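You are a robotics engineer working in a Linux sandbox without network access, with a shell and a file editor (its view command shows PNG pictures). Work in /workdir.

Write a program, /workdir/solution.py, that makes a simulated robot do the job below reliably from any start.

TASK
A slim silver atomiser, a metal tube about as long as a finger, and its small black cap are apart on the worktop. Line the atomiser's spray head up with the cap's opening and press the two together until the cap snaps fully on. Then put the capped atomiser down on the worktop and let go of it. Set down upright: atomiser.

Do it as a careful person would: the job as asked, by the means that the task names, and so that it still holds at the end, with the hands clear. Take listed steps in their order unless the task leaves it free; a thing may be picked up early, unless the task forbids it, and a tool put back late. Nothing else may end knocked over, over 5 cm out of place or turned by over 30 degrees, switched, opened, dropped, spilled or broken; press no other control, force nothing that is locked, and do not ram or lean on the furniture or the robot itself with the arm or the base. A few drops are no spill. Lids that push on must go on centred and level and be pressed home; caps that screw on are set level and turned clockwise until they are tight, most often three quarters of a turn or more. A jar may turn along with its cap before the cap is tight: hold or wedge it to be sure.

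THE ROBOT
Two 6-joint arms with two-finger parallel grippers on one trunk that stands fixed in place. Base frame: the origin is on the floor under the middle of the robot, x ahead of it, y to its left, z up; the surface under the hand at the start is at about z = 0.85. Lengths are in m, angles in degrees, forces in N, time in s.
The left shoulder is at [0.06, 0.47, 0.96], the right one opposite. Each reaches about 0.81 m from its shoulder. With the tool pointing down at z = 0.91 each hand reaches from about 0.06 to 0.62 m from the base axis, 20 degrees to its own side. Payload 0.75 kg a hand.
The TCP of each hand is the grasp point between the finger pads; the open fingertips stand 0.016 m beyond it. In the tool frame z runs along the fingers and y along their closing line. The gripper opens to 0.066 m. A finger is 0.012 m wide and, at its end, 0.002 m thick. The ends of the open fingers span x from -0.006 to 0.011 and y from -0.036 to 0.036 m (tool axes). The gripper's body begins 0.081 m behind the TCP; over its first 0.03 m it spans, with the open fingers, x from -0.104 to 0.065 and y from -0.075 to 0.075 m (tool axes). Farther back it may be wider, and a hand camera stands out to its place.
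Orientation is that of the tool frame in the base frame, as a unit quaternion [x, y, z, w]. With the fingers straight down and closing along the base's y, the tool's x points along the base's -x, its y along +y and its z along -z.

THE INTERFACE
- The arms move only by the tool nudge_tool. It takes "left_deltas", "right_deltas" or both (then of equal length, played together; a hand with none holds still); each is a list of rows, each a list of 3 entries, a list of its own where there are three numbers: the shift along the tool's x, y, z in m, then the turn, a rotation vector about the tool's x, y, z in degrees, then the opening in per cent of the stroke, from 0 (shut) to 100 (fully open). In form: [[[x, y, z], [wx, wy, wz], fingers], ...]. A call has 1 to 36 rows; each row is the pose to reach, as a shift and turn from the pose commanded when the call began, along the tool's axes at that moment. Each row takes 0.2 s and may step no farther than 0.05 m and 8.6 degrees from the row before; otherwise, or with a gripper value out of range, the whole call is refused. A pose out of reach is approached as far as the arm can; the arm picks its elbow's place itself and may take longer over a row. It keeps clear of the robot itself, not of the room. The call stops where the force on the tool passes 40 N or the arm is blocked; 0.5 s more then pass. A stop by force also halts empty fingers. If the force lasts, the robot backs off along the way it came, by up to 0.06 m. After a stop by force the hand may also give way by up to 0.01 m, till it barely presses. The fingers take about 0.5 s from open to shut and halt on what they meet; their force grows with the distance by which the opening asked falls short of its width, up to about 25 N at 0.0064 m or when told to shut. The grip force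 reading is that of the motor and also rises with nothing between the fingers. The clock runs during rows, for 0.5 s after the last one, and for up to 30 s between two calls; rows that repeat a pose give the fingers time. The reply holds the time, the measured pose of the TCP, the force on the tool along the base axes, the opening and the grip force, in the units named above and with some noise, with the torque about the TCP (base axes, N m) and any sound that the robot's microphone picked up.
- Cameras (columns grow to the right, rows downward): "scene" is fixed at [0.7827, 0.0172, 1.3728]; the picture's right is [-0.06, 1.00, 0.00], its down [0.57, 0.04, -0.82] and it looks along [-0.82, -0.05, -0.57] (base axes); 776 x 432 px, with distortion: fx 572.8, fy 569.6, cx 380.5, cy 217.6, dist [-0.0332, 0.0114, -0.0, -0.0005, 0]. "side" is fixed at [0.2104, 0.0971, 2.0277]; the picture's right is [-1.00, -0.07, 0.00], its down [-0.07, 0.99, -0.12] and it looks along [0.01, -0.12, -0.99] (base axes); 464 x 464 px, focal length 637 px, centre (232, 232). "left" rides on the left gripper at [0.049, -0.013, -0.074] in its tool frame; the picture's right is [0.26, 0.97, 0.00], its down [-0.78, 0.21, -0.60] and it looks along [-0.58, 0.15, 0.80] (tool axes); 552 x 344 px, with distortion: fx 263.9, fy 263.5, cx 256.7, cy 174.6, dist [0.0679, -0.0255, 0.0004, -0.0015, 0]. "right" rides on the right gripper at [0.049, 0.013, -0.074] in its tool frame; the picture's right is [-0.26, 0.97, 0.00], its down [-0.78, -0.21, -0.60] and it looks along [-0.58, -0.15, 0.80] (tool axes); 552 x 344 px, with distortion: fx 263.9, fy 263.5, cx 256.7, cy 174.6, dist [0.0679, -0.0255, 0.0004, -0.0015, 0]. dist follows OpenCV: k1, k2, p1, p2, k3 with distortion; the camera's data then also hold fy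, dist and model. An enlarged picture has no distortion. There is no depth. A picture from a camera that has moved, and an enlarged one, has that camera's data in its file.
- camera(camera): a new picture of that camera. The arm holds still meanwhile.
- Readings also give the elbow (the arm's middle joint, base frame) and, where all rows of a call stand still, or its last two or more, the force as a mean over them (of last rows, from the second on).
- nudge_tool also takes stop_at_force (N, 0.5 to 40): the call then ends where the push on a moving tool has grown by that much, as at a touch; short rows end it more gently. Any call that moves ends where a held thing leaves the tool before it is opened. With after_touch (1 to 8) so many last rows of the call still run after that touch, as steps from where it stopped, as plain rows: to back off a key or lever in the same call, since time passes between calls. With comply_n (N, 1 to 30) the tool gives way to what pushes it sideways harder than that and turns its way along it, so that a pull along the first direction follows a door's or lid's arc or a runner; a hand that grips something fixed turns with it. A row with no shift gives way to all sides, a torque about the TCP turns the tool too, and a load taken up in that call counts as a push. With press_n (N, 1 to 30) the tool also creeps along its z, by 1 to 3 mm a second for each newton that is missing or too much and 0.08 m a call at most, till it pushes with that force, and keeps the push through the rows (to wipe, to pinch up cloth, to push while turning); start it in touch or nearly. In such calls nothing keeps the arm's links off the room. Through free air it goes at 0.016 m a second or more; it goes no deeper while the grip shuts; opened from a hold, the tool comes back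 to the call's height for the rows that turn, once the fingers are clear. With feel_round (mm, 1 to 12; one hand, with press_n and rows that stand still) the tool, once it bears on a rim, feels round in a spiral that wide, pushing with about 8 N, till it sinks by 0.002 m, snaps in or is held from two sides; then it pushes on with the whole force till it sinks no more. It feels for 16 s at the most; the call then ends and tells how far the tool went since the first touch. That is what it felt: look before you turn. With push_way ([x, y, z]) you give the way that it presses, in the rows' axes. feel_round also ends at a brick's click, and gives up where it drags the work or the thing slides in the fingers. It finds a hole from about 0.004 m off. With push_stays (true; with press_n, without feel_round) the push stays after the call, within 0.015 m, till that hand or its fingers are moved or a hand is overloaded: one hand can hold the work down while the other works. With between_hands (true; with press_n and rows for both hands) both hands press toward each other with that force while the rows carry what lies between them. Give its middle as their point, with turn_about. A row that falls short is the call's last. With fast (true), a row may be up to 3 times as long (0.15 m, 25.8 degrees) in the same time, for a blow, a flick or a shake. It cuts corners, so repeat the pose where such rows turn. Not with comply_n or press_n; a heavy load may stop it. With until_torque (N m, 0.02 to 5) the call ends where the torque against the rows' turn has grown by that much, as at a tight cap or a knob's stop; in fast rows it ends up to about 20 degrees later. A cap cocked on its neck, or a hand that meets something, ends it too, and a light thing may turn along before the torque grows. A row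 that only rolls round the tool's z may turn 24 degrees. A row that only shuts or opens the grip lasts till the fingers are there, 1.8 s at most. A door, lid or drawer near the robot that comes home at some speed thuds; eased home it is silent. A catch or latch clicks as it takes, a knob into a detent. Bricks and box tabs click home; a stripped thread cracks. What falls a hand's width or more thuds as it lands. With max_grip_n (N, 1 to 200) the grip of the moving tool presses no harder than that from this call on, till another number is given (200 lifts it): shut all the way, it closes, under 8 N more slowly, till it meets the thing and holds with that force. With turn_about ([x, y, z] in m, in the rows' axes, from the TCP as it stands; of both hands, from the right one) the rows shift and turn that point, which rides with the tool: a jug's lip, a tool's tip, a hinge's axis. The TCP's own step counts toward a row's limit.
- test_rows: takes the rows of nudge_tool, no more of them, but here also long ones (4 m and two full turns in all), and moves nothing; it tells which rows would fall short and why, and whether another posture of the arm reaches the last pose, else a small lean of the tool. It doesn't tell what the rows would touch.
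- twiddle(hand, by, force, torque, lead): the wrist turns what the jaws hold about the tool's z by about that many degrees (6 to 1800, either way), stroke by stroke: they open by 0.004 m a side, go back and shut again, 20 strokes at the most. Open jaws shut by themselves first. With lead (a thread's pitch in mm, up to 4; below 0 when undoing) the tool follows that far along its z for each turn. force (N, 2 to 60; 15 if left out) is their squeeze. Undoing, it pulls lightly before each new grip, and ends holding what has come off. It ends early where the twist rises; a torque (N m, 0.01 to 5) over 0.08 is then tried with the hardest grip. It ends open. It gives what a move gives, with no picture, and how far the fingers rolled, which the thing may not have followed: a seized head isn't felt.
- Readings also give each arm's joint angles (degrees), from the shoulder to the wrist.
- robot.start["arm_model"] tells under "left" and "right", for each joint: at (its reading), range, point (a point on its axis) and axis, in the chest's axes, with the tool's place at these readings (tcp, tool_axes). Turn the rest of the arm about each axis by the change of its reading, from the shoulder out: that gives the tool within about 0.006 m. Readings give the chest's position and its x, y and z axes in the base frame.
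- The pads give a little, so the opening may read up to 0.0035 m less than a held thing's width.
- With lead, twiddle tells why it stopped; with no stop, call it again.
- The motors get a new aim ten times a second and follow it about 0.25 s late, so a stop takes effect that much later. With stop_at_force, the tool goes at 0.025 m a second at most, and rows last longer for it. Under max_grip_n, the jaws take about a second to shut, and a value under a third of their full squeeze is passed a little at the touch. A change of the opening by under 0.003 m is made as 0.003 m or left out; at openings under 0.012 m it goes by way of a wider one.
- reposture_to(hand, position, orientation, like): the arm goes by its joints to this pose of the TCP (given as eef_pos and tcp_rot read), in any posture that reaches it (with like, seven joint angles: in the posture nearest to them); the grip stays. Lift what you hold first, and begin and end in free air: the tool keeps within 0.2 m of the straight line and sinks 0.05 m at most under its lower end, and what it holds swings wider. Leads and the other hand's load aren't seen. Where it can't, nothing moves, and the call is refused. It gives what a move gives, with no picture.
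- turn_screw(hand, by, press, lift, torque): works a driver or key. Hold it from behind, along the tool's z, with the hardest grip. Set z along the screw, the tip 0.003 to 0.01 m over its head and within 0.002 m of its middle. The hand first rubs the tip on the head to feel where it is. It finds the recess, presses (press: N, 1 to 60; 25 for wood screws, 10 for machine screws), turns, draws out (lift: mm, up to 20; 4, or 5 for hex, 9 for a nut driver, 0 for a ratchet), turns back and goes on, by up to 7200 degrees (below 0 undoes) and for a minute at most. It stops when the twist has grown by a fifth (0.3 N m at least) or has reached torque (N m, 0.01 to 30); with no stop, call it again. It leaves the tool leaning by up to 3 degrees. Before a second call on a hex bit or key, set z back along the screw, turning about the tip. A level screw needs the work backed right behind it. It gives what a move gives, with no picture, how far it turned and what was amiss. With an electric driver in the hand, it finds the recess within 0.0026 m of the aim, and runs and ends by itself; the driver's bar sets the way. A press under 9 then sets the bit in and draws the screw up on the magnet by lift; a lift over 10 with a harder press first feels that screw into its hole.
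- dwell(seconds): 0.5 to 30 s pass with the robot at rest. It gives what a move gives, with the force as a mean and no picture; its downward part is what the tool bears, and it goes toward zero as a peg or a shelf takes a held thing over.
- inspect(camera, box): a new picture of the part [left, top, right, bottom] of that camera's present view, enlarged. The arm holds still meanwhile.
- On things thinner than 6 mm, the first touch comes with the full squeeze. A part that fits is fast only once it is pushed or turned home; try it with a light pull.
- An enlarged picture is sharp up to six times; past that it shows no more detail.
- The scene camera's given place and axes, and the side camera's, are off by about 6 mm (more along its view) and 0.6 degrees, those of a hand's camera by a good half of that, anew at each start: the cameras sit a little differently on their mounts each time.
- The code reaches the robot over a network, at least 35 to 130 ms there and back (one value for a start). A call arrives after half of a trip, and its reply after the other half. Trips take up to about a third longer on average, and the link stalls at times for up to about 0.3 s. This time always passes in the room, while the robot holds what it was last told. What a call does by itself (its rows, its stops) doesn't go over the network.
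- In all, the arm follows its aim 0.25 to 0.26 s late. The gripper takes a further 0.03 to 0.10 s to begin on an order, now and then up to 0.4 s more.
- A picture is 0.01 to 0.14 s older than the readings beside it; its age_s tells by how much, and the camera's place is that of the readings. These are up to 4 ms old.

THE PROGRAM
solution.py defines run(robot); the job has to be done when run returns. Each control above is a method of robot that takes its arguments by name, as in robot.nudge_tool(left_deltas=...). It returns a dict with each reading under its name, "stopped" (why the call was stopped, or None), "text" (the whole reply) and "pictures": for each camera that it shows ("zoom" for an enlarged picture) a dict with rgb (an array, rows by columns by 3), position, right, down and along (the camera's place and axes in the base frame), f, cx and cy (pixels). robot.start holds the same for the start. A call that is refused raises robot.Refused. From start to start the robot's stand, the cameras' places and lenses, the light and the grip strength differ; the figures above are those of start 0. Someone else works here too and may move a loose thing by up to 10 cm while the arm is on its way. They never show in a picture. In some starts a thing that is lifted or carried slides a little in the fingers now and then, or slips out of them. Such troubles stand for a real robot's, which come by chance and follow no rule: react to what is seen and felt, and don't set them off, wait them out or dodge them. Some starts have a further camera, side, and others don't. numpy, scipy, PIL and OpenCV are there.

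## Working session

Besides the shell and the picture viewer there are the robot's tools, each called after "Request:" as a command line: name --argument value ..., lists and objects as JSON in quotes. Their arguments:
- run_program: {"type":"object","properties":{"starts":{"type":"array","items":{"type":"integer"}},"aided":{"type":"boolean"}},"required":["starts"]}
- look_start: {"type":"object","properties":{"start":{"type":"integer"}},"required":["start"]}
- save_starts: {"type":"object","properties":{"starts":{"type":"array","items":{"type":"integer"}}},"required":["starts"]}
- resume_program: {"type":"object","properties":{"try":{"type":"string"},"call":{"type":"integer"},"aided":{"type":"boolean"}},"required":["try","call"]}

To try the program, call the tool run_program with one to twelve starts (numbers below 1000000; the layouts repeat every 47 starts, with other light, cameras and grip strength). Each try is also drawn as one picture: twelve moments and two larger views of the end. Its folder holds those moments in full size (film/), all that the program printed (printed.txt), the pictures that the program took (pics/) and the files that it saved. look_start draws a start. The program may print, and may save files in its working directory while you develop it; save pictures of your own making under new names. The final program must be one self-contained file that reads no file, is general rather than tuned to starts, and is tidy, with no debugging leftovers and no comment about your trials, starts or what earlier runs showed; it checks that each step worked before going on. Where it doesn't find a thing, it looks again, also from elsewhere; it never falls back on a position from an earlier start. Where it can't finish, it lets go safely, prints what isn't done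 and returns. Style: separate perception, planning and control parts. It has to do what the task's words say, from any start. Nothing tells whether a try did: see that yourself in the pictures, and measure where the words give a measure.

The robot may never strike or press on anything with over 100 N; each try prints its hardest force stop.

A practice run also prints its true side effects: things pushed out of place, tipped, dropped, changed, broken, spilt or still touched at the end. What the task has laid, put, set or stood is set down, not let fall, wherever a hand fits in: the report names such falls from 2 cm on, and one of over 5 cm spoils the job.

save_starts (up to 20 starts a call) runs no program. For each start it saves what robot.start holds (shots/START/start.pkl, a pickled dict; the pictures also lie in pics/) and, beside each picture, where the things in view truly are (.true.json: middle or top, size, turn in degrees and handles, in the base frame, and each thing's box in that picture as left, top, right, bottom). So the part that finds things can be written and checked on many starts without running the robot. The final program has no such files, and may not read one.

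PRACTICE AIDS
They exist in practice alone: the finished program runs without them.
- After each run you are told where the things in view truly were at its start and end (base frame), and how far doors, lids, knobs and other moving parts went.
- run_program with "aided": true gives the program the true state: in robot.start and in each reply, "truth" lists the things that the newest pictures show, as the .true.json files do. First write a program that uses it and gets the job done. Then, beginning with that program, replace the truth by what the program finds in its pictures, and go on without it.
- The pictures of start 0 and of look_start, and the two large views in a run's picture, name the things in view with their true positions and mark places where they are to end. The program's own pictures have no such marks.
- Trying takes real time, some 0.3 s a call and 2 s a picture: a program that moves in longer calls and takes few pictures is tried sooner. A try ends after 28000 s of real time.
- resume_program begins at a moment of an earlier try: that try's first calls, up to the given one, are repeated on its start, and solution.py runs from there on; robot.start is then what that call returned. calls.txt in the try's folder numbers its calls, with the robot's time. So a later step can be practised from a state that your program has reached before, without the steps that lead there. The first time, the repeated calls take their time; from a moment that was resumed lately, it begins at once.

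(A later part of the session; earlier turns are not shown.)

```bash
cd /workdir; cat src/p0_head.py src/p1_fit.py
```

```text
"""Cap a slim atomiser with two hands and stand it upright on the worktop.

One hand takes the tube and holds it upright with its foot on the worktop. The other takes the cap,
centres it over the spray head under both hand cameras and presses it home. The capped tube is then
lifted, put down and let go. All lengths are in metres, all forces in newtons.
"""
import re
from collections import namedtuple
from itertools import islice

import cv2
import numpy as np
from scipy.spatial.transform import Rotation

MM = 0.001
DEG = np.pi / 180
UP = np.array([0.0, 0.0, 1.0])
TABLE_Z = 0.85

# The parts as stacks of cylinders (radius, from, to) along their axes. The tube's axis runs from its
# foot to its head, the cap's from its opening to its closed end.
RADIUS = 7.75 * MM
SHOULDER = 66.3 * MM
TUBE_LENGTH = 86 * MM
CAP_LENGTH = 25 * MM
BORE = 6.0 * MM
Shape = namedtuple("Shape", "name sections black")
TUBE = Shape("atomiser", ((RADIUS, 0, SHOULDER), (5.2 * MM, SHOULDER, 78.5 * MM), (4.2 * MM, 78.5 * MM, TUBE_LENGTH)), False)
CAP = Shape("cap", ((RADIUS, 0, CAP_LENGTH),), True)
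CAPPED = Shape("capped atomiser", ((RADIUS, 0, SHOULDER), (RADIUS, SHOULDER, SHOULDER + CAP_LENGTH)), False)


# ======================================================================================= geometry

def unit(v):
    return np.asarray(v, float) / np.linalg.norm(v, axis=-1, keepdims=True)


def level(v):
    """The horizontal part of a vector."""
    return np.array([v[0], v[1], 0.0])


def distance(a, b):
    return np.linalg.norm(a - b, axis=-1)


def azimuth(v):
    return np.arctan2(v[1], v[0])


def heading(angle):
    return np.array([np.cos(angle), np.sin(angle), 0.0])


def angle_between(a, b):
    return np.arctan2(np.linalg.norm(np.cross(a, b)), np.dot(a, b))


def turn(rotvec):
    return cv2.Rodrigues(np.asarray(rotvec, float))[0]


def rotvec(matrix):
    return Rotation.from_matrix(matrix).as_rotvec()


def turn_onto(a, b):
    """The smallest rotation that takes direction a to direction b."""
    normal = np.cross(a, b)
    return turn(normal / (np.linalg.norm(normal) + 1e-12) * angle_between(a, b))


class Frame(namedtuple("Frame", "p R")):
    """A place and the matrix of its axes."""

    def __matmul__(self, other):
        if isinstance(other, Part):
            return other._replace(foot=self.p + self.R @ other.foot, axis=self.R @ other.axis)
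        return Frame(self.p + self.R @ other.p, self.R @ other.R)

    def inverse(self):
        return Frame(-self.R.T @ self.p, self.R.T)

    def place(self, points):
        return self.p + points @ self.R.T

    def angle_to(self, other):
        return np.linalg.norm(rotvec(self.R.T @ other.R))

    def shifted(self, by):
        return Frame(self.p + by, self.R)

    def turned(self, rotation, about):
        return Frame(about + rotation @ (self.p - about), rotation @ self.R)


class Part(namedtuple("Part", "shape foot axis score", defaults=(0.0,))):
    """A shape in a pose, and how well a picture bore that out (0 to 1)."""

    @property
    def length(self):
        return self.shape.sections[-1][2]

    @property
    def middle(self):
        return self.at(self.length / 2)

    @property
    def standing(self):
        return abs(self.axis[2]) > 0.7

    @property
    def top(self):
        return self.at(self.length)

    @property
    def ends(self):
        return [self.foot, self.top]

    def at(self, height):
        return self.foot + height * self.axis

    def circle(self, height, radius, count):
        angles = np.arange(count) * 2 * np.pi / count
        return self.at(height) + radius * np.c_[np.cos(angles), np.sin(angles)] @ np.linalg.svd(self.axis[None])[2][1:]

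    def laid_flat(self):
        axis = unit(level(self.axis))
        return self._replace(foot=level(self.middle) + (TABLE_Z + RADIUS) * UP - self.length / 2 * axis, axis=axis)

    def reversed(self):
        return self._replace(foot=self.top, axis=-self.axis)


def cap_of(capped):
    return Part(CAP, capped.at(SHOULDER), capped.axis)


def best_of(parts):
    return max(parts, key=lambda part: part.score)


# ===================================================================================== perception

# How much of a fitted outline must lie on edges.
FAINTLY_SEEN, SEEN, CLEARLY_SEEN = 0.17, 0.3, 0.37


def is_clear(part):
    """Whether a part found in a search can hardly be something else. Black things show sharper edges."""
    return part.score > SEEN + 0.12 * part.shape.black


class View:
    """A picture with its camera, and the fingers that may be in the way."""

    def __init__(self, picture, frame=None, fingers=None):
        self.fingers = fingers
        self.rgb = np.ascontiguousarray(picture["rgb"])
        self.frame = frame or self.given_frame(picture)
        self.focal = np.array([picture["f"], picture.get("fy", picture["f"])], float)
        self.centre = np.array([picture["cx"], picture["cy"]], float)
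        self.dist = [float(k) for k in picture.get("dist", [0] * 5)]
        self.size = np.array(self.rgb.shape[1::-1])

    @staticmethod
    def given_frame(picture):
        axes = np.array([picture["right"], picture["down"], picture["along"]], float).T
        return Frame(np.array(picture["position"], float), Rotation.from_matrix(axes).as_matrix())

    def pixels(self, x, y, z):
        """Columns and rows of points given in the camera's frame."""
        z = np.maximum(z, 0.005)
        x, y = x / z, y / z
        if any(self.dist):
            k1, k2, p1, p2 = self.dist[:4]
            r2 = np.minimum(x * x + y * y, 2.0)
            scale = 1 + r2 * (k1 + k2 * r2) + 2 * (p1 * y + p2 * x)
            x, y = x * scale + p2 * r2, y * scale + p1 * r2
        return x * float(self.focal[0]) + float(self.centre[0]), y * float(self.focal[1]) + float(self.centre[1])

    def project(self, points):
        local = (np.asarray(points) - self.frame.p) @ self.frame.R
        return np.stack(self.pixels(local[..., 0], local[..., 1], local[..., 2]), axis=-1)

    def shows(self, points, margin=0):
        uv = self.project(points)
        ahead = (np.asarray(points) - self.frame.p) @ self.frame.R[:, 2] > 0.01
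        return ahead & np.all((uv >= margin) & (uv <= self.size - 1 - margin), axis=-1)

    def in_sight(self, points, margin):
        """Which points show and are not behind the fingers, grown by the margin."""
        shown = self.shows(points, 3)
        return shown & ~self.fingers.cover(points, self.frame.p, margin) if self.fingers else shown

    def greys(self, points):
        """The brightness at those of the points that are in sight."""
        points = np.asarray(points)
        columns, rows = np.rint(self.project(points[self.in_sight(points, 0.5 * MM)])).astype(int).T
        return self.rgb[rows, columns].mean(axis=1)

    def scale_at(self, point):
        """Pixels per metre."""
        return self.focal[0] / max((point - self.frame.p) @ self.frame.R[:, 2], 0.02)


class EdgeMap:
    """For each direction, how clearly a sharp edge with that normal runs through each pixel (0 to 1).

    Faint edges count almost as much as strong ones, soft shading does not count. With dark_inside,
    only edges count that get brighter along the normal.
    """

    BINS = 12

    def __init__(self, view, box, dark_inside):
        low = np.clip(np.floor(box[0]), 0, view.size - 16).astype(int)
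        high = np.clip(np.ceil(box[1]), low + 16, view.size).astype(int)
        self.low = low
        image = view.rgb[low[1]:high[1], low[0]:high[0]].astype(np.float32)
        grey = image.mean(axis=2)
        colour = np.dstack([grey, 0.5 * (image[..., 0] - image[..., 2])])
        along_normal, against_normal = [], []
        y, x = np.mgrid[-7:8, -7:8].astype(np.float32)
        for angle in np.arange(self.BINS) * np.pi / self.BINS:
            n, t = x * np.cos(angle) + y * np.sin(angle), y * np.cos(angle) - x * np.sin(angle)
            fine, wide = (n * np.exp(-0.5 * (n / s) ** 2 - 0.5 * (t / 2.8) ** 2) for s in (0.9, 2.2))
            fine, wide = (cv2.filter2D(colour, -1, k / np.sum(k * n), borderType=cv2.BORDER_REPLICATE) for k in (fine, wide))
            slope = np.hypot(fine[..., 0], fine[..., 1])
            sharp = np.maximum(slope - 0.8 * np.hypot(wide[..., 0], wide[..., 1]), 0)
            peak = cv2.dilate(sharp, ((np.abs(n) <= 2.1) & (np.abs(t) <= 0.71)).astype(np.uint8))
            floor = 0.35 + 5 * np.percentile(sharp, 65)
            strength = sharp ** 2 / (peak ** 2 + floor ** 2) * (0.75 + 0.25 * peak / (peak + 4))
            along_normal.append((strength, fine[..., 0] > 0, slope))
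        strongest = np.max([slope for _, _, slope in along_normal], axis=0) + 1e-3
        planes = [(s * np.clip(slope / strongest * 2.2 - 0.6, 0, 1), rising) for s, rising, slope in along_normal]
        if dark_inside:
            self.planes = [s * rising for s, rising in planes] + [s * ~rising for s, rising in planes]
        else:
            self.planes = [s for s, _ in planes]
        self.planes = [np.pad(plane.astype(np.float32), 1) for plane in self.planes]
        any_edge = np.max([s for s, _ in planes], axis=0).astype(np.float32)
        clutter = cv2.GaussianBlur(cv2.dilate(any_edge ** 2, None), (0, 0), 1)
        self.clutter = np.pad(np.maximum(clutter - np.percentile(clutter, 60), 0), 1)
        self.spread(0)

    def spread(self, pixels):
        """Widen the edges, so that a rough pose already feels them."""
        planes = self.planes
        if pixels:
            disc = cv2.getStructuringElement(cv2.MORPH_ELLIPSE, (2 * int(pixels / 2 + 0.5) + 1,) * 2)
            planes = [cv2.GaussianBlur(cv2.dilate(plane, disc), (0, 0), pixels / 2) for plane in planes]
            planes = [np.pad(plane[1:-1, 1:-1], 1) for plane in planes]
        self.stack = np.vstack(planes + [self.clutter])

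    def sample(self, u, v, normal, any_direction=False):
        height, width = self.planes[0].shape
        index = np.rint(normal * (self.BINS / np.pi)).astype(np.int32) % len(self.planes)
        index = np.where(any_direction, len(self.planes), index)
        u = np.clip(u - float(self.low[0] - 1), 0, width - 1)
        v = np.clip(v - float(self.low[1] - 1), 0, height - 1) + index * height
        return cv2.remap(self.stack, u.astype(np.float32), v.astype(np.float32), cv2.INTER_LINEAR)


def search(edges, merit, dimensions, spreads, population=220, rounds=14):
    """Differential evolution from a unit normal prior, on ever sharper edges. Returns the best vector."""
    rng = np.random.default_rng(0)
    pool = rng.normal(size=(population * 8, dimensions))

    def value_of(x):
        return merit(x) - 0.006 * np.sum(x * x, axis=1)

    for spread in spreads:
        edges.spread(spread)
        value = value_of(pool)
        keep = np.argsort(-value)[:population]
        pool, value = pool[keep], value[keep]
        for _ in range(rounds if spread else 2 * rounds):
            elite = pool[rng.choice(np.argsort(-value)[:population // (4 if spread else 10)], population)]
            step = rng.uniform(0.3, 0.9, (population, 1))
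            trial = pool + step * (pool[rng.permutation(population)] - pool[rng.permutation(population)])
            trial += (elite - pool) * rng.uniform(0, 0.5 if spread else 1.0, (population, 1))
            trial_value = value_of(trial)
            better = trial_value > value
            pool[better], value[better] = trial[better], trial_value[better]
    return pool[np.argmax(value)]


def hidden_by(part, points, eye, margin=-0.15 * MM):
    """Which points the part, grown by the margin, covers from the eye."""
    along = np.r_[np.arange(0.4, 12, 0.6), np.arange(12, 90, 2.0)] * MM
    probes = points[:, None] + unit(eye - points)[:, None] * along[:, None] - part.foot
    height = probes @ part.axis
    radius = np.linalg.norm(probes - height[..., None] * part.axis, axis=-1)
    inside = [(radius < r + margin) & (height > z0 - margin) & (height < z1 + margin) for r, z0, z1 in part.shape.sections]
    return np.any(inside, axis=(0, 2))


class Outline:
    """Sample points on the visible edges of a part, tied to the side that faces the camera.

    behind is a part that may hide this one, opening adds the edge of the cap's bore, and alone adds
    a band round the part where edges count against it.
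    """

    def __init__(self, view, part, behind=None, opening=False, alone=False):
        self.view, eye = view, view.frame.p
        self.rows = self._edge_rows(part, eye, opening)
        points = self.points(part)
        keep = view.in_sight(points, 0.3 * MM) & ~hidden_by(part, points, eye)
        if behind:
            keep &= ~hidden_by(behind, points, eye)
        self.share = self.rows[keep, 5].sum() / self.rows[:, 5].sum()
        self.rows = self.rows[keep]
        self.total = self.rows[:, 5].sum()
        if alone:
            self.rows = np.vstack([self.rows, self._band_rows(part)])

    @staticmethod
    def _edge_rows(part, eye, opening):
        """Rows of radius, height, way round (-1 to 1 on the near side, up to 3 on the far), on an arc, outward, weight.

        The near rim of a black face shows only at a grazing angle, where the face shines.
        """
        sections, rows = part.shape.sections, []
        for i, (r, z0, z1) in enumerate(sections):
            count = int(np.clip((z1 - z0) / (1.1 * MM), 6, 28))
            weight = (8 if part.shape.black else 4.5) * ((z1 - z0) / (12 * MM)) ** 0.35 / count
            for z in z0 + (np.arange(count) + 0.5) / count * (z1 - z0):
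                rows += [(r, z, side, 0, side, weight) for side in (-1, 1)]
            for z, outward, neighbour in ((z0, -1, i - 1), (z1, 1, i + 1)):
                beyond = sections[neighbour][0] if 0 <= neighbour < len(sections) else 0
                if beyond > r or (beyond == r and outward < 0):
                    continue
                facing = unit(eye - part.at(z)) @ part.axis * outward
                if facing <= 0 or beyond == r:
                    near, far = 0.6, 0
                elif part.shape.black:
                    near, far = (0.45, 0.45) if facing < 0.3 else (0, 0.6)
                else:
                    near, far = 0.3, 0.6
                for k in np.linspace(-0.85, 0.85, 11):
                    rows += [(r, z, k, 1, outward, near), (r, z, 2 + k, 1, outward, far)]
                    if opening and outward < 0 and far:
                        rows += [(BORE, z, k, 1, 1, 0.5), (BORE, z, 2 + k, 1, -1, 0.5)]
        return np.array([row for row in rows if row[5]], np.float32)

    def _band_rows(self, part):
        eye, inner = self.view.frame.p, max(0.7 * MM, 3.5 / self.view.scale_at(part.middle))
        rows = np.array([(r, z, side, 0, side, -1 if 0 < z < min(SHOULDER, part.length) else -2.5)
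                         for r in np.arange(0.9, 14, 1.5) * MM for side in (-1, 1)
                         for z in np.arange(-0.021, part.length + 0.021, 2.5 * MM) + r / 3], np.float32)
        points = self.points(part, rows)
        beyond = points + 0.03 * unit(points - eye)
        in_band = hidden_by(part, beyond, eye, inner + 3.5 * MM) & ~hidden_by(part, beyond, eye, inner)
        rows = rows[in_band & self.view.in_sight(points, 2 * MM)]
        rows[:, 5] *= 1.5 * self.total / max(-rows[:, 5].sum(), 1)
        return rows

    def _local(self, foot, axis, rows):
        """Points, their tangents and outward directions in the camera's frame, each (3, poses, samples)."""
        camera = self.view.frame
        foot, axis = ((foot - camera.p) @ camera.R).astype(np.float32), (axis @ camera.R).astype(np.float32)
        toward = axis * np.sum(foot * axis, axis=1, keepdims=True) - foot
        distance = np.linalg.norm(toward, axis=1, keepdims=True)
        toward /= distance
        across = np.cross(axis, toward)
        foot, axis, toward, across = (v.T[:, :, None] for v in (foot, axis, toward, across))
        r, z, k, on_arc, outward, _ = rows.T
        limb = np.arccos(np.minimum(r / distance, 0.95))
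        angle = np.where(k > 1, np.float32(np.pi) + (k - 2) * (np.float32(np.pi) - limb), k * limb)
        cos, sin = np.cos(angle), np.sin(angle)
        radial = cos * toward + sin * across
        tangent = np.where(on_arc > 0, (cos * across - sin * toward) * np.where(k > 1, outward, -outward), axis * outward)
        return foot + z * axis + r * radial, tangent

    def points(self, part, rows=None):
        local = self._local(part.foot[None], part.axis[None], self.rows if rows is None else rows)[0]
        return self.view.frame.place(local[:, 0].T)

    def support(self, edges, foot, axis):
        """Per pose, the weighted share of the outline that lies on edges."""
        (x, y, z), (tx, ty, tz) = self._local(foot, axis, self.rows)
        u, v = self.view.pixels(x, y, z)
        normal = np.arctan2(tx * z - x * tz, y * tz - ty * z)
        return edges.sample(u, v, normal, self.rows[:, 5] < 0) @ self.rows[:, 5] / self.total


def fit_part(view, guess, shift, lean, pivot=None, **outline_options):
    """The pose near the guess whose outline fits the picture best.

    shift holds up to three displacements, lean up to two changes of the axis; each is one standard
    deviation of the guess's error. The part leans about the height pivot on its axis.
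    """
    shift, lean = np.reshape(shift, (-1, 3)), np.reshape(lean, (-1, 3))
    pivot = guess.length / 2 if pivot is None else pivot
    part = guess
    for narrowing in (1.0, 0.25):
        outline = Outline(view, part, **outline_options)
        if outline.share < 0.15:
            return part._replace(score=0.0)
        start = part

        def poses(x):
            axis = unit(start.axis + narrowing * x[:, len(shift):] @ lean)
            return start.at(pivot) + narrowing * x[:, :len(shift)] @ shift - pivot * axis, axis

        if narrowing == 1.0:
            scale = view.scale_at(guess.at(pivot))
            reach = scale * (np.linalg.norm(shift, axis=1).max() + 0.3 * guess.length * np.linalg.norm(lean))
            pixels = view.project(outline.points(part))
            edges = EdgeMap(view, (pixels.min(axis=0) - 3 * reach - 12, pixels.max(axis=0) + 3 * reach + 12), guess.shape.black)
        widest = np.clip(narrowing * reach / 4, 1.5, 12)
        spreads = [s for s in (widest, widest / 2, widest / 4) if s > 1.2] + [0]
        best = search(edges, lambda x: outline.support(edges, *poses(x)), len(shift) + len(lean), spreads)
        foot, axis = poses(best[None])
        part = Part(guess.shape, foot[0], axis[0], float(outline.support(edges, foot, axis)[0]))
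    return part


def weigh_by_tone(view, part):
    """Halves the score of an atomiser whose head end is black although it is bare, or bright although it is capped."""
    across = sight_axes(view, part)[0]
    head = view.greys([part.at(z) + side * across for z in np.linspace(69, 84, 12) * MM for side in np.linspace(-3, 3, 7) * MM])
    if part.shape is CAP or len(head) < 20:
        return part
    is_black = np.percentile(head, 75) < 0.35 * np.percentile(view.rgb.mean(axis=2), 90)
    return part if is_black == (part.shape is CAPPED) else part._replace(score=part.score / 2)


def orient_cap(view, cap):
    """The cap turned the right way round, if one of its ends shows well: the open one is a ring round a darker hole."""
    near_end = cap if unit(view.frame.p - cap.middle) @ cap.axis < 0 else cap.reversed()
    if unit(near_end.foot - view.frame.p) @ near_end.axis < 0.25 or view.scale_at(cap.middle) < 3 / MM:
        return cap
    hole, ring = (view.greys(near_end.circle(0, radius, 40)) for radius in (BORE / 2, (BORE + RADIUS) / 2))
    if min(len(hole), len(ring)) < 20:
        return cap
    return near_end if np.median(hole) + 2 < 0.45 * np.median(ring) else near_end.reversed()


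def fit_resting(view, guess, spread, alone):
    """Fit a part that stands or lies on the worktop."""
    if guess.standing:
        lean = np.eye(3)[:2] * 3 * DEG
    else:
        lean = [np.cross(UP, guess.axis) * min(spread / guess.length, 0.3), UP * 2.5 * DEG]
    part = fit_part(view, guess, np.diag([spread, spread, spread if view.fingers else 3 * MM]), lean, alone=alone)
    return weigh_by_tone(view, part._replace(score=part.score * min(Outline(view, part).share / 0.6, 1)))


def fit_held(view, guess, grip_height, slack):
    """Fit a part between the view's own fingers, where it can only slide and turn in the plane of the pads."""
    closing = view.fingers.tool.R[:, 1]
    across = np.cross(guess.axis, closing)
    shift = [guess.axis * 4 * MM * slack, across * 2.5 * MM * slack, closing * 0.5 * MM]
    return fit_part(view, guess, shift, [across * 5 * DEG * slack, closing * 0.7 * DEG], grip_height)


def sight_axes(view, part):
    """Directions at a part's top: across it in the picture, along it in the picture, and away from the eye."""
    away = unit(part.top - view.frame.p)
    sideways = unit(np.cross(away, part.axis))
    return np.array([sideways, np.cross(sideways, away), away])


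def fit_upright(view, guess, spread, pivot, **outline_options):
    """Fit a part that the other hand holds about upright. Its depth is the least certain."""
    shift = sight_axes(view, guess) * [[spread], [spread], [1.5 * spread]]
    return fit_part(view, guess, shift, np.eye(3)[:2] * 3 * DEG, pivot, **outline_options)


def weighted_mean(estimates):
    """Fuses (vector, three directions, the standard deviations along them) into one vector."""
    weights = [directions.T @ np.diag(np.power(deviations, -2.0)) @ directions for _, directions, deviations in estimates]
    return np.linalg.solve(sum(weights), sum(weight @ vector for weight, (vector, _, _) in zip(weights, estimates)))


def cap_over_head(sightings):
    """From views of both parts, as if the tube were upright: the cap's opening from the head's top, and the cap's axis.

    A view is exact sideways and vague in depth, so two views from different sides complete each other.
    """
    offsets, axes = [], []
    for view, tube, cap, lean_error in sightings:
        upright = turn_onto(tube.axis, UP)
        directions = sight_axes(view, tube) @ upright.T
        offsets.append((upright @ (cap.foot - tube.top), directions, np.array([0.2, 0.8, 4]) * MM))
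        axes.append((upright @ cap.axis, directions, np.array([lean_error, 3 * DEG, 3 * DEG])))
    return weighted_mean(offsets), unit(weighted_mean(axes))
```

```bash
cd /workdir; cat src/p2_map.py src/p3_cam.py src/p4_plan.py
```

```text
Blob = namedtuple("Blob", "middle direction length width darkness isolation")


class TopView:
    """A picture redrawn as a map of the worktop within the arms' reach."""

    CELL = 1.5 * MM
    CORNER, EXTENT = np.array([0.16, -0.5]), np.array([0.52, 1.0])

    def __init__(self, view):
        self.view = view
        cells = np.moveaxis(np.indices((self.EXTENT / self.CELL).astype(int)), 0, -1)
        self.places = np.dstack([self.CORNER + cells * self.CELL, np.full(cells.shape[:2], TABLE_Z + RADIUS)])
        pixels = view.project(self.places).astype(np.float32)
        grey = cv2.remap(cv2.cvtColor(view.rgb, cv2.COLOR_RGB2GRAY), pixels, None, cv2.INTER_LINEAR, borderMode=cv2.BORDER_REPLICATE)
        self.seen = view.shows(self.places)
        self.grey = cv2.GaussianBlur(grey.astype(np.float32), (0, 0), 0.7) + 4
        self.ground = cv2.medianBlur(grey, 51).astype(np.float32) + 4

    def blobs(self):
        """Small patches that are darker than the surface around them."""
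        if not self.seen.any():
            return
        on_worktop = self.seen & (self.ground > 0.55 * np.percentile(self.ground[self.seen], 92))
        shade = (1 - self.grey / self.ground) * on_worktop
        for threshold in (0.1, 0.22, 0.55):
            mask = cv2.morphologyEx((shade > threshold).astype(np.uint8), cv2.MORPH_CLOSE, np.ones((5, 5), np.uint8))
            count, labels, stats, _ = cv2.connectedComponentsWithStats(mask)
            for label in range(1, count):
                column, row, columns, rows, area = stats[label]
                if area < 50 or max(columns, rows) > 110:
                    continue
                window = np.s_[max(row - 10, 0):row + rows + 10, max(column - 10, 0):column + columns + 10]
                inside = labels[window] == label
                distance = cv2.distanceTransform((~inside).astype(np.uint8), cv2.DIST_L2, 3)
                ring = self.grey[window][(distance > 4) & (distance < 10)]
                places = self.places[window][inside]
                across, along = np.linalg.eigh(np.cov(places[:, :2].T))[1].T
                (a0, a1), (b0, b1) = (np.percentile(places[:, :2] @ way, [1, 99]) for way in (along, across))
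                middle = np.r_[along * (a0 + a1) / 2 + across * (b0 + b1) / 2, places[0, 2]]
                isolation = np.mean(np.abs(ring / np.median(ring) - 1) < 0.12)
                if self.view.in_sight(middle[None], MM)[0]:
                    yield Blob(middle, np.r_[along, 0], a1 - a0, b1 - b0, np.percentile(shade[window][inside], 60), isolation)

    def footprint(self, part, directions):
        """How far the part's image on the map extends along each direction."""
        eye = self.view.frame.p
        points = np.vstack([part.circle(z, r, 12) for r, *ends in part.shape.sections for z in ends])
        places = eye + (points - eye) * ((self.places[0, 0, 2] - eye[2]) / np.minimum(points[:, 2:] - eye[2], -0.01))
        return np.ptp(places @ np.transpose(directions), axis=0)

    def guesses(self, shape):
        """Resting poses of the shape that would explain a blob, the likeliest first."""
        length, eye, found = shape.sections[-1][2], self.view.frame.p, []
        for blob in self.blobs():
            raised = eye + (blob.middle - eye) * (TABLE_Z + length / 2 - eye[2]) / (blob.middle[2] - eye[2])
            turns = np.arange(4) * np.pi / 4 if shape.black else [0]
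            lying = [heading(azimuth(blob.direction) + angle) for angle in turns]
            end_on = angle_between(eye - blob.middle, UP) < 25 * DEG and not shape.black
            for middle, axis in [(raised, UP)] * (not end_on) + [(blob.middle, axis) for axis in lying]:
                part = Part(shape, middle - axis * length / 2, axis)
                expected = self.footprint(part, [blob.direction, np.cross(UP, blob.direction)])
                misfit = (np.array([blob.length, blob.width]) - expected) / (0.15 * expected + [3 * MM, 5 * MM])
                tone = np.clip((blob.darkness - 0.45) / 0.3, 0, 1)
                score = np.exp(-0.5 * misfit @ misfit) * blob.isolation ** 2 * (tone if shape.black else 1 - 0.7 * tone)
                found.append(part._replace(score=score))
        distinct = []
        for part in sorted(found, key=lambda part: -part.score):
            if part.score > 0.08 and not any(np.linalg.norm(part.middle - other.middle) < 0.015
                                             and abs(part.axis @ other.axis) > 0.9 for other in distinct):
                distinct.append(part)
        return distinct

    def bare(self, parts):
        """Which cells show the even, empty worktop round the parts. The parts themselves count as empty."""
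        slope = np.hypot(*np.gradient(np.log(cv2.GaussianBlur(self.grey, (0, 0), 1.2))))
        at_parts = np.any([distance(self.places, part.middle) < 0.02 for part in parts], axis=0)
        even = self.seen & (slope < 0.012) & (self.ground > 0.6 * np.median(self.ground[at_parts]))
        _, labels, stats, _ = cv2.connectedComponentsWithStats((~even).astype(np.uint8))
        area = stats[labels, cv2.CC_STAT_AREA]
        even |= (area < 300) | (area < 4000) & np.isin(labels, labels[at_parts])
        labels = cv2.connectedComponents(cv2.erode(even.astype(np.uint8), np.ones((7, 7))))[1]
        return np.isin(labels, labels[at_parts]) & (labels > 0)


class Fingers:
    """A hand's two fingers, each a wedge that narrows to its tip."""

    # In the tool's frame, with the fingers shut: the edges that the hand's camera sees against the background.
    EDGES = np.array([[14.5, 15.6, -14], [9.2, 0.2, 16], [-1.0, 0.1, 16], [-11.6, 2.9, -14]]) * MM
    TIP = np.array([7, 0, 16]) * MM

    def __init__(self, tool, width):
        self.tool, self.width = tool, width

    def outline(self):
        """Points on the fingertips' edges and the edges' directions."""
        points, tangents = [], []
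        for side in (1, -1):
            corners = (self.EDGES + [0, self.width / 2, 0]) * [1, side, 1]
            for a, b, count in zip(corners, corners[1:], (12, 8, 12)):
                points += [a + (b - a) * (k + 1) / (count + 1) for k in range(count)]
                tangents += [(a - b) * side] * count
        return self.tool.p + np.array(points) @ self.tool.R.T, np.array(tangents) @ self.tool.R.T

    def contain(self, points, margin):
        x, y, z = np.moveaxis((points - self.tool.p) @ self.tool.R, -1, 0)
        back, y = 16 * MM - z, np.abs(y) - self.width / 2
        return ((back > -margin) & (back < 0.12) & (x > -1 * MM - 0.35 * back - margin) & (x < 9.2 * MM + 0.18 * back + margin)
                & (y > 0.06 * back - margin) & (y < 1 * MM + 0.52 * back + margin))

    def cover(self, points, eye, margin):
        """Which points the fingers hide from the eye."""
        along = np.r_[np.arange(2, 20, 1), np.arange(20, 120, 2)] * MM
        return self.contain(points[:, None] + unit(eye - points)[:, None] * along[:, None], margin).any(axis=1)


def find_mount_error(view, fingers):
    """How far a hand's camera sits from its given place, from where it sees its own fingertips; and the fit's score."""
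    points, tangents = fingers.outline()
    pixels = view.project(points)
    edges = EdgeMap(view, (pixels.min(axis=0) - 40, pixels.max(axis=0) + 40), True)
    step = view.project(points + 0.01 * tangents) - pixels
    normal = np.arctan2(-step[:, 0], step[:, 1])
    spread = np.diag([3, 3, 6]) * MM @ view.frame.R.T

    def merit(x):
        seen = view.project(points - (x @ spread)[:, None])
        return edges.sample(seen[..., 0], seen[..., 1], normal).mean(axis=1)

    best = search(edges, merit, 3, (8, 4, 2, 0), population=120)
    return best @ spread, merit(best[None])[0]


class Camera:
    """A fixed camera, or with an arm the one on its hand."""

    def __init__(self, link, name, arm=None):
        self.link, self.name, self.arm = link, name, arm
        self.first = link.robot.start["pictures"][name]
        self.mount_error, self.calibrated = np.zeros(3), False
        if arm:
            self.mount = arm.frame.inverse() @ View.given_frame(self.first)
            self.calibrate(self.first)

    def calibrate(self, picture):
        """Correct the mount by the open fingertips, if they show clearly."""
        error, score = find_mount_error(View(picture), self.arm.fingers)
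        if score > 0.5:
            self.mount_error, self.calibrated = error @ self.arm.frame.R, True

    def view_of(self, picture, frame=None):
        if not self.arm:
            return View(picture)
        frame = frame or View.given_frame(picture)
        return View(picture, frame.shifted(self.arm.frame.R @ self.mount_error), self.arm.fingers)

    @property
    def field(self):
        """Where things would show in a picture taken now."""
        return self.view_of(self.first, self.arm and self.arm.frame @ self.mount)

    def picture(self):
        picture = self.link.call("camera", camera=self.name)["pictures"][self.name]
        if self.arm and not self.calibrated and self.arm.width > 0.06:
            self.calibrate(picture)
        return self.view_of(picture)

    def close_up(self, points, margin):
        """A view enlarged to the points and a margin around them."""
        field = self.field
        pixels = field.project(points)
        half = np.ptp(pixels, axis=0) / 2 + margin * field.scale_at(np.mean(points, axis=0))
        zoom = np.clip(np.min(field.size / 2 / half), 1, 6)
        if zoom < 1.15:
            return self.picture()
        half = field.size / 2 / zoom
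        middle = np.clip((pixels.min(axis=0) + pixels.max(axis=0)) / 2, half, field.size - half)
        box = [int(round(edge)) for edge in np.r_[middle - half, middle + half]]
        return self.view_of(self.link.call("inspect", camera=self.name, box=box)["pictures"]["zoom"])

    def check(self, part, spread):
        """The resting part as it is seen now, near where it is thought to be, or None."""
        view = self.close_up(part.ends, RADIUS + 2.5 * spread)
        seen = fit_resting(view, part, spread, alone=False)
        if seen.score < SEEN:
            return None
        return orient_cap(view, seen) if part.shape is CAP else seen

    def find(self, shape, earlier=None):
        """Search the whole picture for a resting part, first near where it was earlier. None if it doesn't show."""
        guesses = TopView(self.picture()).guesses(shape)
        if earlier:
            guesses.sort(key=lambda guess: distance(guess.middle, earlier.middle) / 0.15 - np.log(guess.score))
        found = []
        for _ in range(4):
            if not guesses or any(map(is_clear, found)):
                break
            place = guesses[0].middle
            rivals = [guess for guess in guesses if distance(guess.middle, place) < 0.025]
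            guesses = [guess for guess in guesses if distance(guess.middle, place) >= 0.025]
            found.append(self.decide(rivals, earlier))
        found = [part for part in found if part.score > (CLEARLY_SEEN if shape is CAP else FAINTLY_SEEN)]
        return best_of(found) if found else None

    def decide(self, rivals, earlier):
        """The best of several poses for one blob, by an enlarged picture."""
        view = self.close_up(rivals[0].ends, 0.025)
        if rivals[0].shape is not CAP:
            rivals = rivals + [rival.reversed() for rival in rivals if not rival.standing]
            return best_of(fit_resting(view, rival, 7 * MM, alone=True) for rival in rivals)
        fits = [fit_resting(view, rival, 7 * MM, alone=True) for rival in rivals]
        cap = max(fits, key=lambda fit: fit.score + 0.06 * fit.standing)
        if earlier and not cap.standing and cap.axis @ earlier.axis < 0:
            cap = cap.reversed()
        return orient_cap(view, cap)


# ======================================================================================= planning

class Kinematics:
    """One arm's chain of six joints."""

    JOINTS = [0, 1, 3, 4, 5, 6]

    def __init__(self, start, side):
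        model = start["arm_model"][side]
        chest = Frame(np.array(start["chest position"], float), np.array(start["chest axes"], float).T)
        self.zero = np.radians(model["at"])[self.JOINTS]
        self.limits = np.radians(model["range"])[self.JOINTS].T + [[3 * DEG], [-3 * DEG]]
        self.points = chest.place(np.array(model["point"])[self.JOINTS])
        self.axes = unit(np.array(model["axis"])[self.JOINTS] @ chest.R.T)
        self.tool = chest @ Frame(np.array(model["tcp"]), Rotation.from_matrix(np.transpose(model["tool_axes"])).as_matrix())
        self.shoulder = self.points[1]
        self.side = np.sign(self.shoulder[1])

    def chain(self, joints):
        """The tool's frame and its Jacobian."""
        link, points, axes = Frame(np.zeros(3), np.eye(3)), [], []
        for point, axis, angle in zip(self.points, self.axes, joints - self.zero):
            points.append(link.place(point))
            axes.append(link.R @ axis)
            rotation = turn(axis * angle)
            link = link @ Frame(point - rotation @ point, rotation)
        tool = link @ self.tool
        return tool, np.vstack([np.cross(axes, tool.p - np.array(points)).T, np.transpose(axes)])

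    def pose(self, joints):
        return self.chain(joints)[0]

    def approach(self, frame, joints, rounds=40):
        """The joint angles, found from the given ones, that come nearest to the frame, and the distance left."""
        weights = np.array([1, 1, 1, 0.2, 0.2, 0.2])
        for _ in range(rounds):
            tool, jacobian = self.chain(joints)
            error = weights * np.r_[frame.p - tool.p, rotvec(frame.R @ tool.R.T)]
            if error @ error < 1e-11:
                break
            jacobian = weights[:, None] * jacobian
            damping = (1e-6 + 0.05 * error @ error) * np.eye(6)
            joints = np.clip(joints + np.linalg.solve(jacobian.T @ jacobian + damping, jacobian.T @ error), *self.limits)
        return joints, np.linalg.norm(error)

    def posture(self, frame):
        """Joint angles that reach the frame with the elbow up and bent and the wrist bent forward, or None.

        Between two such postures the wrist never straightens, where it would follow rows badly.
        """
        for forearm in (0, 90, -90):
            for roll in (0, 120, -120):
                joints, error = self.approach(frame, np.r_[self.zero[:3], np.radians([forearm, 55, roll])])
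                if error < 0.5 * MM and joints[4] > 10 * DEG and joints[2] > 20 * DEG:
                    return joints
        return None

    def reaches(self, *frames):
        return all(self.posture(frame) is not None for frame in frames)

    def bearing(self, point):
        return azimuth(point - self.shoulder)

    def swing(self, start, goal, keeps_clear):
        """A path that turns all joints evenly, with the shoulder raised wherever keeps_clear asks for it."""
        path = []
        for joints in np.linspace(start, goal, int(np.abs(goal - start).max() / (4 * DEG)) + 3)[1:-1]:
            for _ in range(25):
                tool, jacobian = self.chain(joints)
                if keeps_clear(tool):
                    break
                joints[1] += np.sign(jacobian[2, 1]) * DEG
            path.append(joints)
        return path + [goal]


class Hull:
    """A hand with its camera as boxes in the tool's frame."""

    BODY = np.array([[[-104, -24, -130], [-55, 24, -88]], [[-60, -18, -125], [-15, 18, -100]], [[-25, -75, -111], [25, 75, -81]],
                     [[25, -30, -111], [65, 30, -81]], [[-25, -30, -220], [25, 30, -111]]]) * MM
    FINGERS = np.array([[[-25, -50, -81], [22, 50, -30]], [[-12, -40, -30], [14, 40, 14]]]) * MM

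    def __init__(self, tool, held=None):
        self.tool = tool
        grid = np.reshape(np.meshgrid(*[np.linspace(0, 1, count) for count in (3, 5, 3)]), (3, -1)).T
        self.boxes = np.vstack([self.BODY, self.FINGERS])
        points = [low + grid * (high - low) for low, high in self.boxes]
        self.points = tool.place(np.vstack(points + ([np.linspace(*held.ends, 6)] if held else [])))

    @property
    def height(self):
        return self.points[:, 2].min() - TABLE_Z

    def gap(self, other):
        local = self.tool.inverse().place(other.points)[:, None]
        return distance(local, np.clip(local, self.boxes[:, 0], self.boxes[:, 1])).min()


# Where a held part's axis crosses between the pads, in the tool's frame.
GRIP_POINT = np.array([3, 0, 8]) * MM
# Leaning farther with the camera uppermost, the gripper's body meets the worktop.
MAX_LEAN = 33 * DEG
# The angle between the hands, seen from above, while they work together.
HANDS_APART = 132 * DEG
# The height on a part's axis that is gripped, the fingers' pitch when it is held upright, and what will still do for each.
Grip = namedtuple("Grip", "height pitch heights pitches")
TUBE_GRIP = Grip(41 * MM, 61 * DEG, (28 * MM, 52 * MM), (51 * DEG, 69 * DEG))
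GRIPS = {TUBE: TUBE_GRIP, CAPPED: TUBE_GRIP, CAP: Grip(15.5 * MM, 48 * DEG, (8 * MM, 26 * MM), (32 * DEG, 68 * DEG))}
Layout = namedtuple("Layout", "spot holder_toward capper_toward")


def hand_axes(toward, pitch, roll=0.0):
    """The tool's axes with the fingers leaning by pitch from straight down, toward that azimuth.

    Without roll the hand's camera is on the lower side.
    """
    return Rotation.from_euler("ZYZ", [toward, np.pi - pitch, roll]).as_matrix()


def grip_of(held):
    """The gripped height and the pitch of a part given in the tool's frame."""
    return (GRIP_POINT - held.foot) @ held.axis, np.arctan2(-held.axis[0], -held.axis[2])


def well_held(held):
    grip = GRIPS[held.shape]
    return all(low < value < high for value, (low, high) in zip(grip_of(held), (grip.heights, grip.pitches)))


def frame_at(part, axes):
    return Frame(part.at(GRIPS[part.shape].height) - axes @ GRIP_POINT, axes)


def working_grip(part, toward):
    """The tool's frame for taking a resting part so that it can then be held upright."""
    pitch = GRIPS[part.shape].pitch
    if part.standing:
        return frame_at(part, turn_onto(UP, part.axis) @ hand_axes(toward, pitch))
    axes = hand_axes(azimuth(-part.axis), min(np.pi / 2 - pitch, MAX_LEAN), np.pi)
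    return frame_at(part, turn_onto(level(part.axis), part.axis) @ axes)


def plain_grip(part, toward, lean):
    """The tool's frame for taking a resting part only to move it. The camera then sees the near end of a lying one."""
    if part.standing:
        return working_grip(part if part.axis[2] > 0 else part.reversed(), toward)
    axes = hand_axes(azimuth(nearest_way(part, toward)), lean)
    return Frame(part.middle - axes @ GRIP_POINT, axes)


def nearest_way(part, toward):
    """Of the two ways along a part, the one nearer to that azimuth."""
    return part.axis if heading(toward) @ part.axis > 0 else -part.axis


def plan_plain_grip(kinematics, part):
    """The azimuth and the least lean of a plain grip that the arm reaches, or None."""
    if part.standing:
        toward = side_approach(kinematics, part.middle)
    else:
        toward = azimuth(nearest_way(part, kinematics.bearing(part.middle)))
    ways = ((toward, lean) for lean in np.radians([0, 25, 45]))
    return next((way for way in ways if can_take(kinematics, part, plain_grip(part, *way))), None)


def stand_off(part, grip, share=1.0):
    """Where a hand looks at a resting part before it closes in, or a share of the way back to there."""
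    camera_uppermost = grip.R[2, 0] > 0.1
    return grip.shifted(share * (0.085 * UP + 0.01 * grip.R[:, 0] if camera_uppermost else -0.09 * grip.R[:, 2]))


def can_take(kinematics, part, grip):
    """Whether the arm reaches the grip and its approach, with the hand's body above and on the arm's side of the part."""
    fingers = grip.R[:, 2]
    from_own_side = fingers[2] < -0.3 and fingers @ heading(kinematics.bearing(part.middle)) > -0.01
    return from_own_side and kinematics.reaches(grip.shifted(-0.015 * UP), stand_off(part, grip))


def upright_frame(held, foot, axis, toward):
    """The tool's frame that gives a held part this foot and this nearly vertical axis."""
    axes = hand_axes(toward, grip_of(held)[1])
    axes = turn_onto(axes @ held.axis, axis) @ axes
    return Frame(foot - axes @ held.foot, axes)


def lying_frame(held, middle, toward):
    """The tool's frame that lays a held part as flat as the hand allows, its foot toward that azimuth."""
    pitch = grip_of(held)[1]
    if pitch > 0:
        axes = hand_axes(toward, np.clip(np.pi / 2 - pitch, -MAX_LEAN, MAX_LEAN), np.pi)
    else:
        axes = hand_axes(toward, np.clip(np.pi / 2 + pitch, -MAX_LEAN, MAX_LEAN))
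    return Frame(middle - axes @ held.middle, axes)


def plan_laying(kinematics, held, taker, spots, obstacle):
    """A frame above one of the spots for laying a held part down, if possible the way that the taker needs it, or None."""
    for aside in np.radians([35, 0, 90, -60, 180]):
        frames = (lying_frame(held, spot + 0.045 * UP, taker.bearing(spot) + taker.side * aside) for spot in spots[::3])
        for frame in islice((frame for frame in frames if Hull(frame, held).gap(obstacle) > 0.05), 10):
            if kinematics.reaches(frame):
                return frame
    return None


def rank_spots(top_views, parts):
    """For each part, places on the worktop, best first: near that part, with empty worktop all round."""
    bare = np.any([top.bare(parts) for top in top_views], axis=0).astype(np.uint8)
    room = cv2.distanceTransform(bare, cv2.DIST_L2, 5)[::10, ::10].ravel() * TopView.CELL
    spots = top_views[0].places[::10, ::10].reshape(-1, 3) - RADIUS * UP
    return [spots[np.argsort(distance(spots, part.middle) + 2 * np.maximum(0.07 - room, 0))[:300]] for part in parts]


def side_approach(kinematics, point):
    """An azimuth for flat fingers at this point that leaves the wrist well bent."""
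    return kinematics.bearing(point) + kinematics.side * 24 * DEG


def plan_layout(holder, capper, spots, cap):
    """Where to hold the tube and from which sides, so that both arms reach it and a resting cap can still be taken."""
    for spot in spots:
        capper_toward = side_approach(capper, spot)
        layout = Layout(spot, capper_toward + capper.side * HANDS_APART, capper_toward)
        tube = Part(TUBE, spot, UP)
        holding = working_grip(tube, layout.holder_toward)
        capping = working_grip(Part(CAP, tube.top, UP), capper_toward)
        if leaves_room(holding, tube, capper, cap) and holder.reaches(holding) and capper.reaches(capping):
            return layout
    return None


def leaves_room(holding, tube, capper, cap):
    """Whether the other hand gets at the resting cap, if there is one, while one holds the tube."""
    if cap is None:
        return True
    grip, obstacle = working_grip(cap, side_approach(capper, cap.middle)), Hull(holding, holding.inverse() @ tube)
    frames = [grip, stand_off(cap, grip), grip.shifted(0.06 * UP)]
    return all(Hull(frame).gap(obstacle) > 0.035 for frame in frames)


def parking_frame(kinematics):
    return Frame(np.array([0.28, 0.27 * kinematics.side, TABLE_Z + 0.2]), hand_axes(-kinematics.side * 40 * DEG, 15 * DEG))


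def lookout_frames(kinematics):
    """Poses from which a hand's camera sees its half of the worktop."""
    places = [(0.26, 0.1), (0.38, 0.1), (0.28, 0.3)]
    axes = hand_axes(-kinematics.side * 35 * DEG, 0)
    return [Frame(np.array([x, y * kinematics.side, TABLE_Z + 0.22]), axes) for x, y in places]
```

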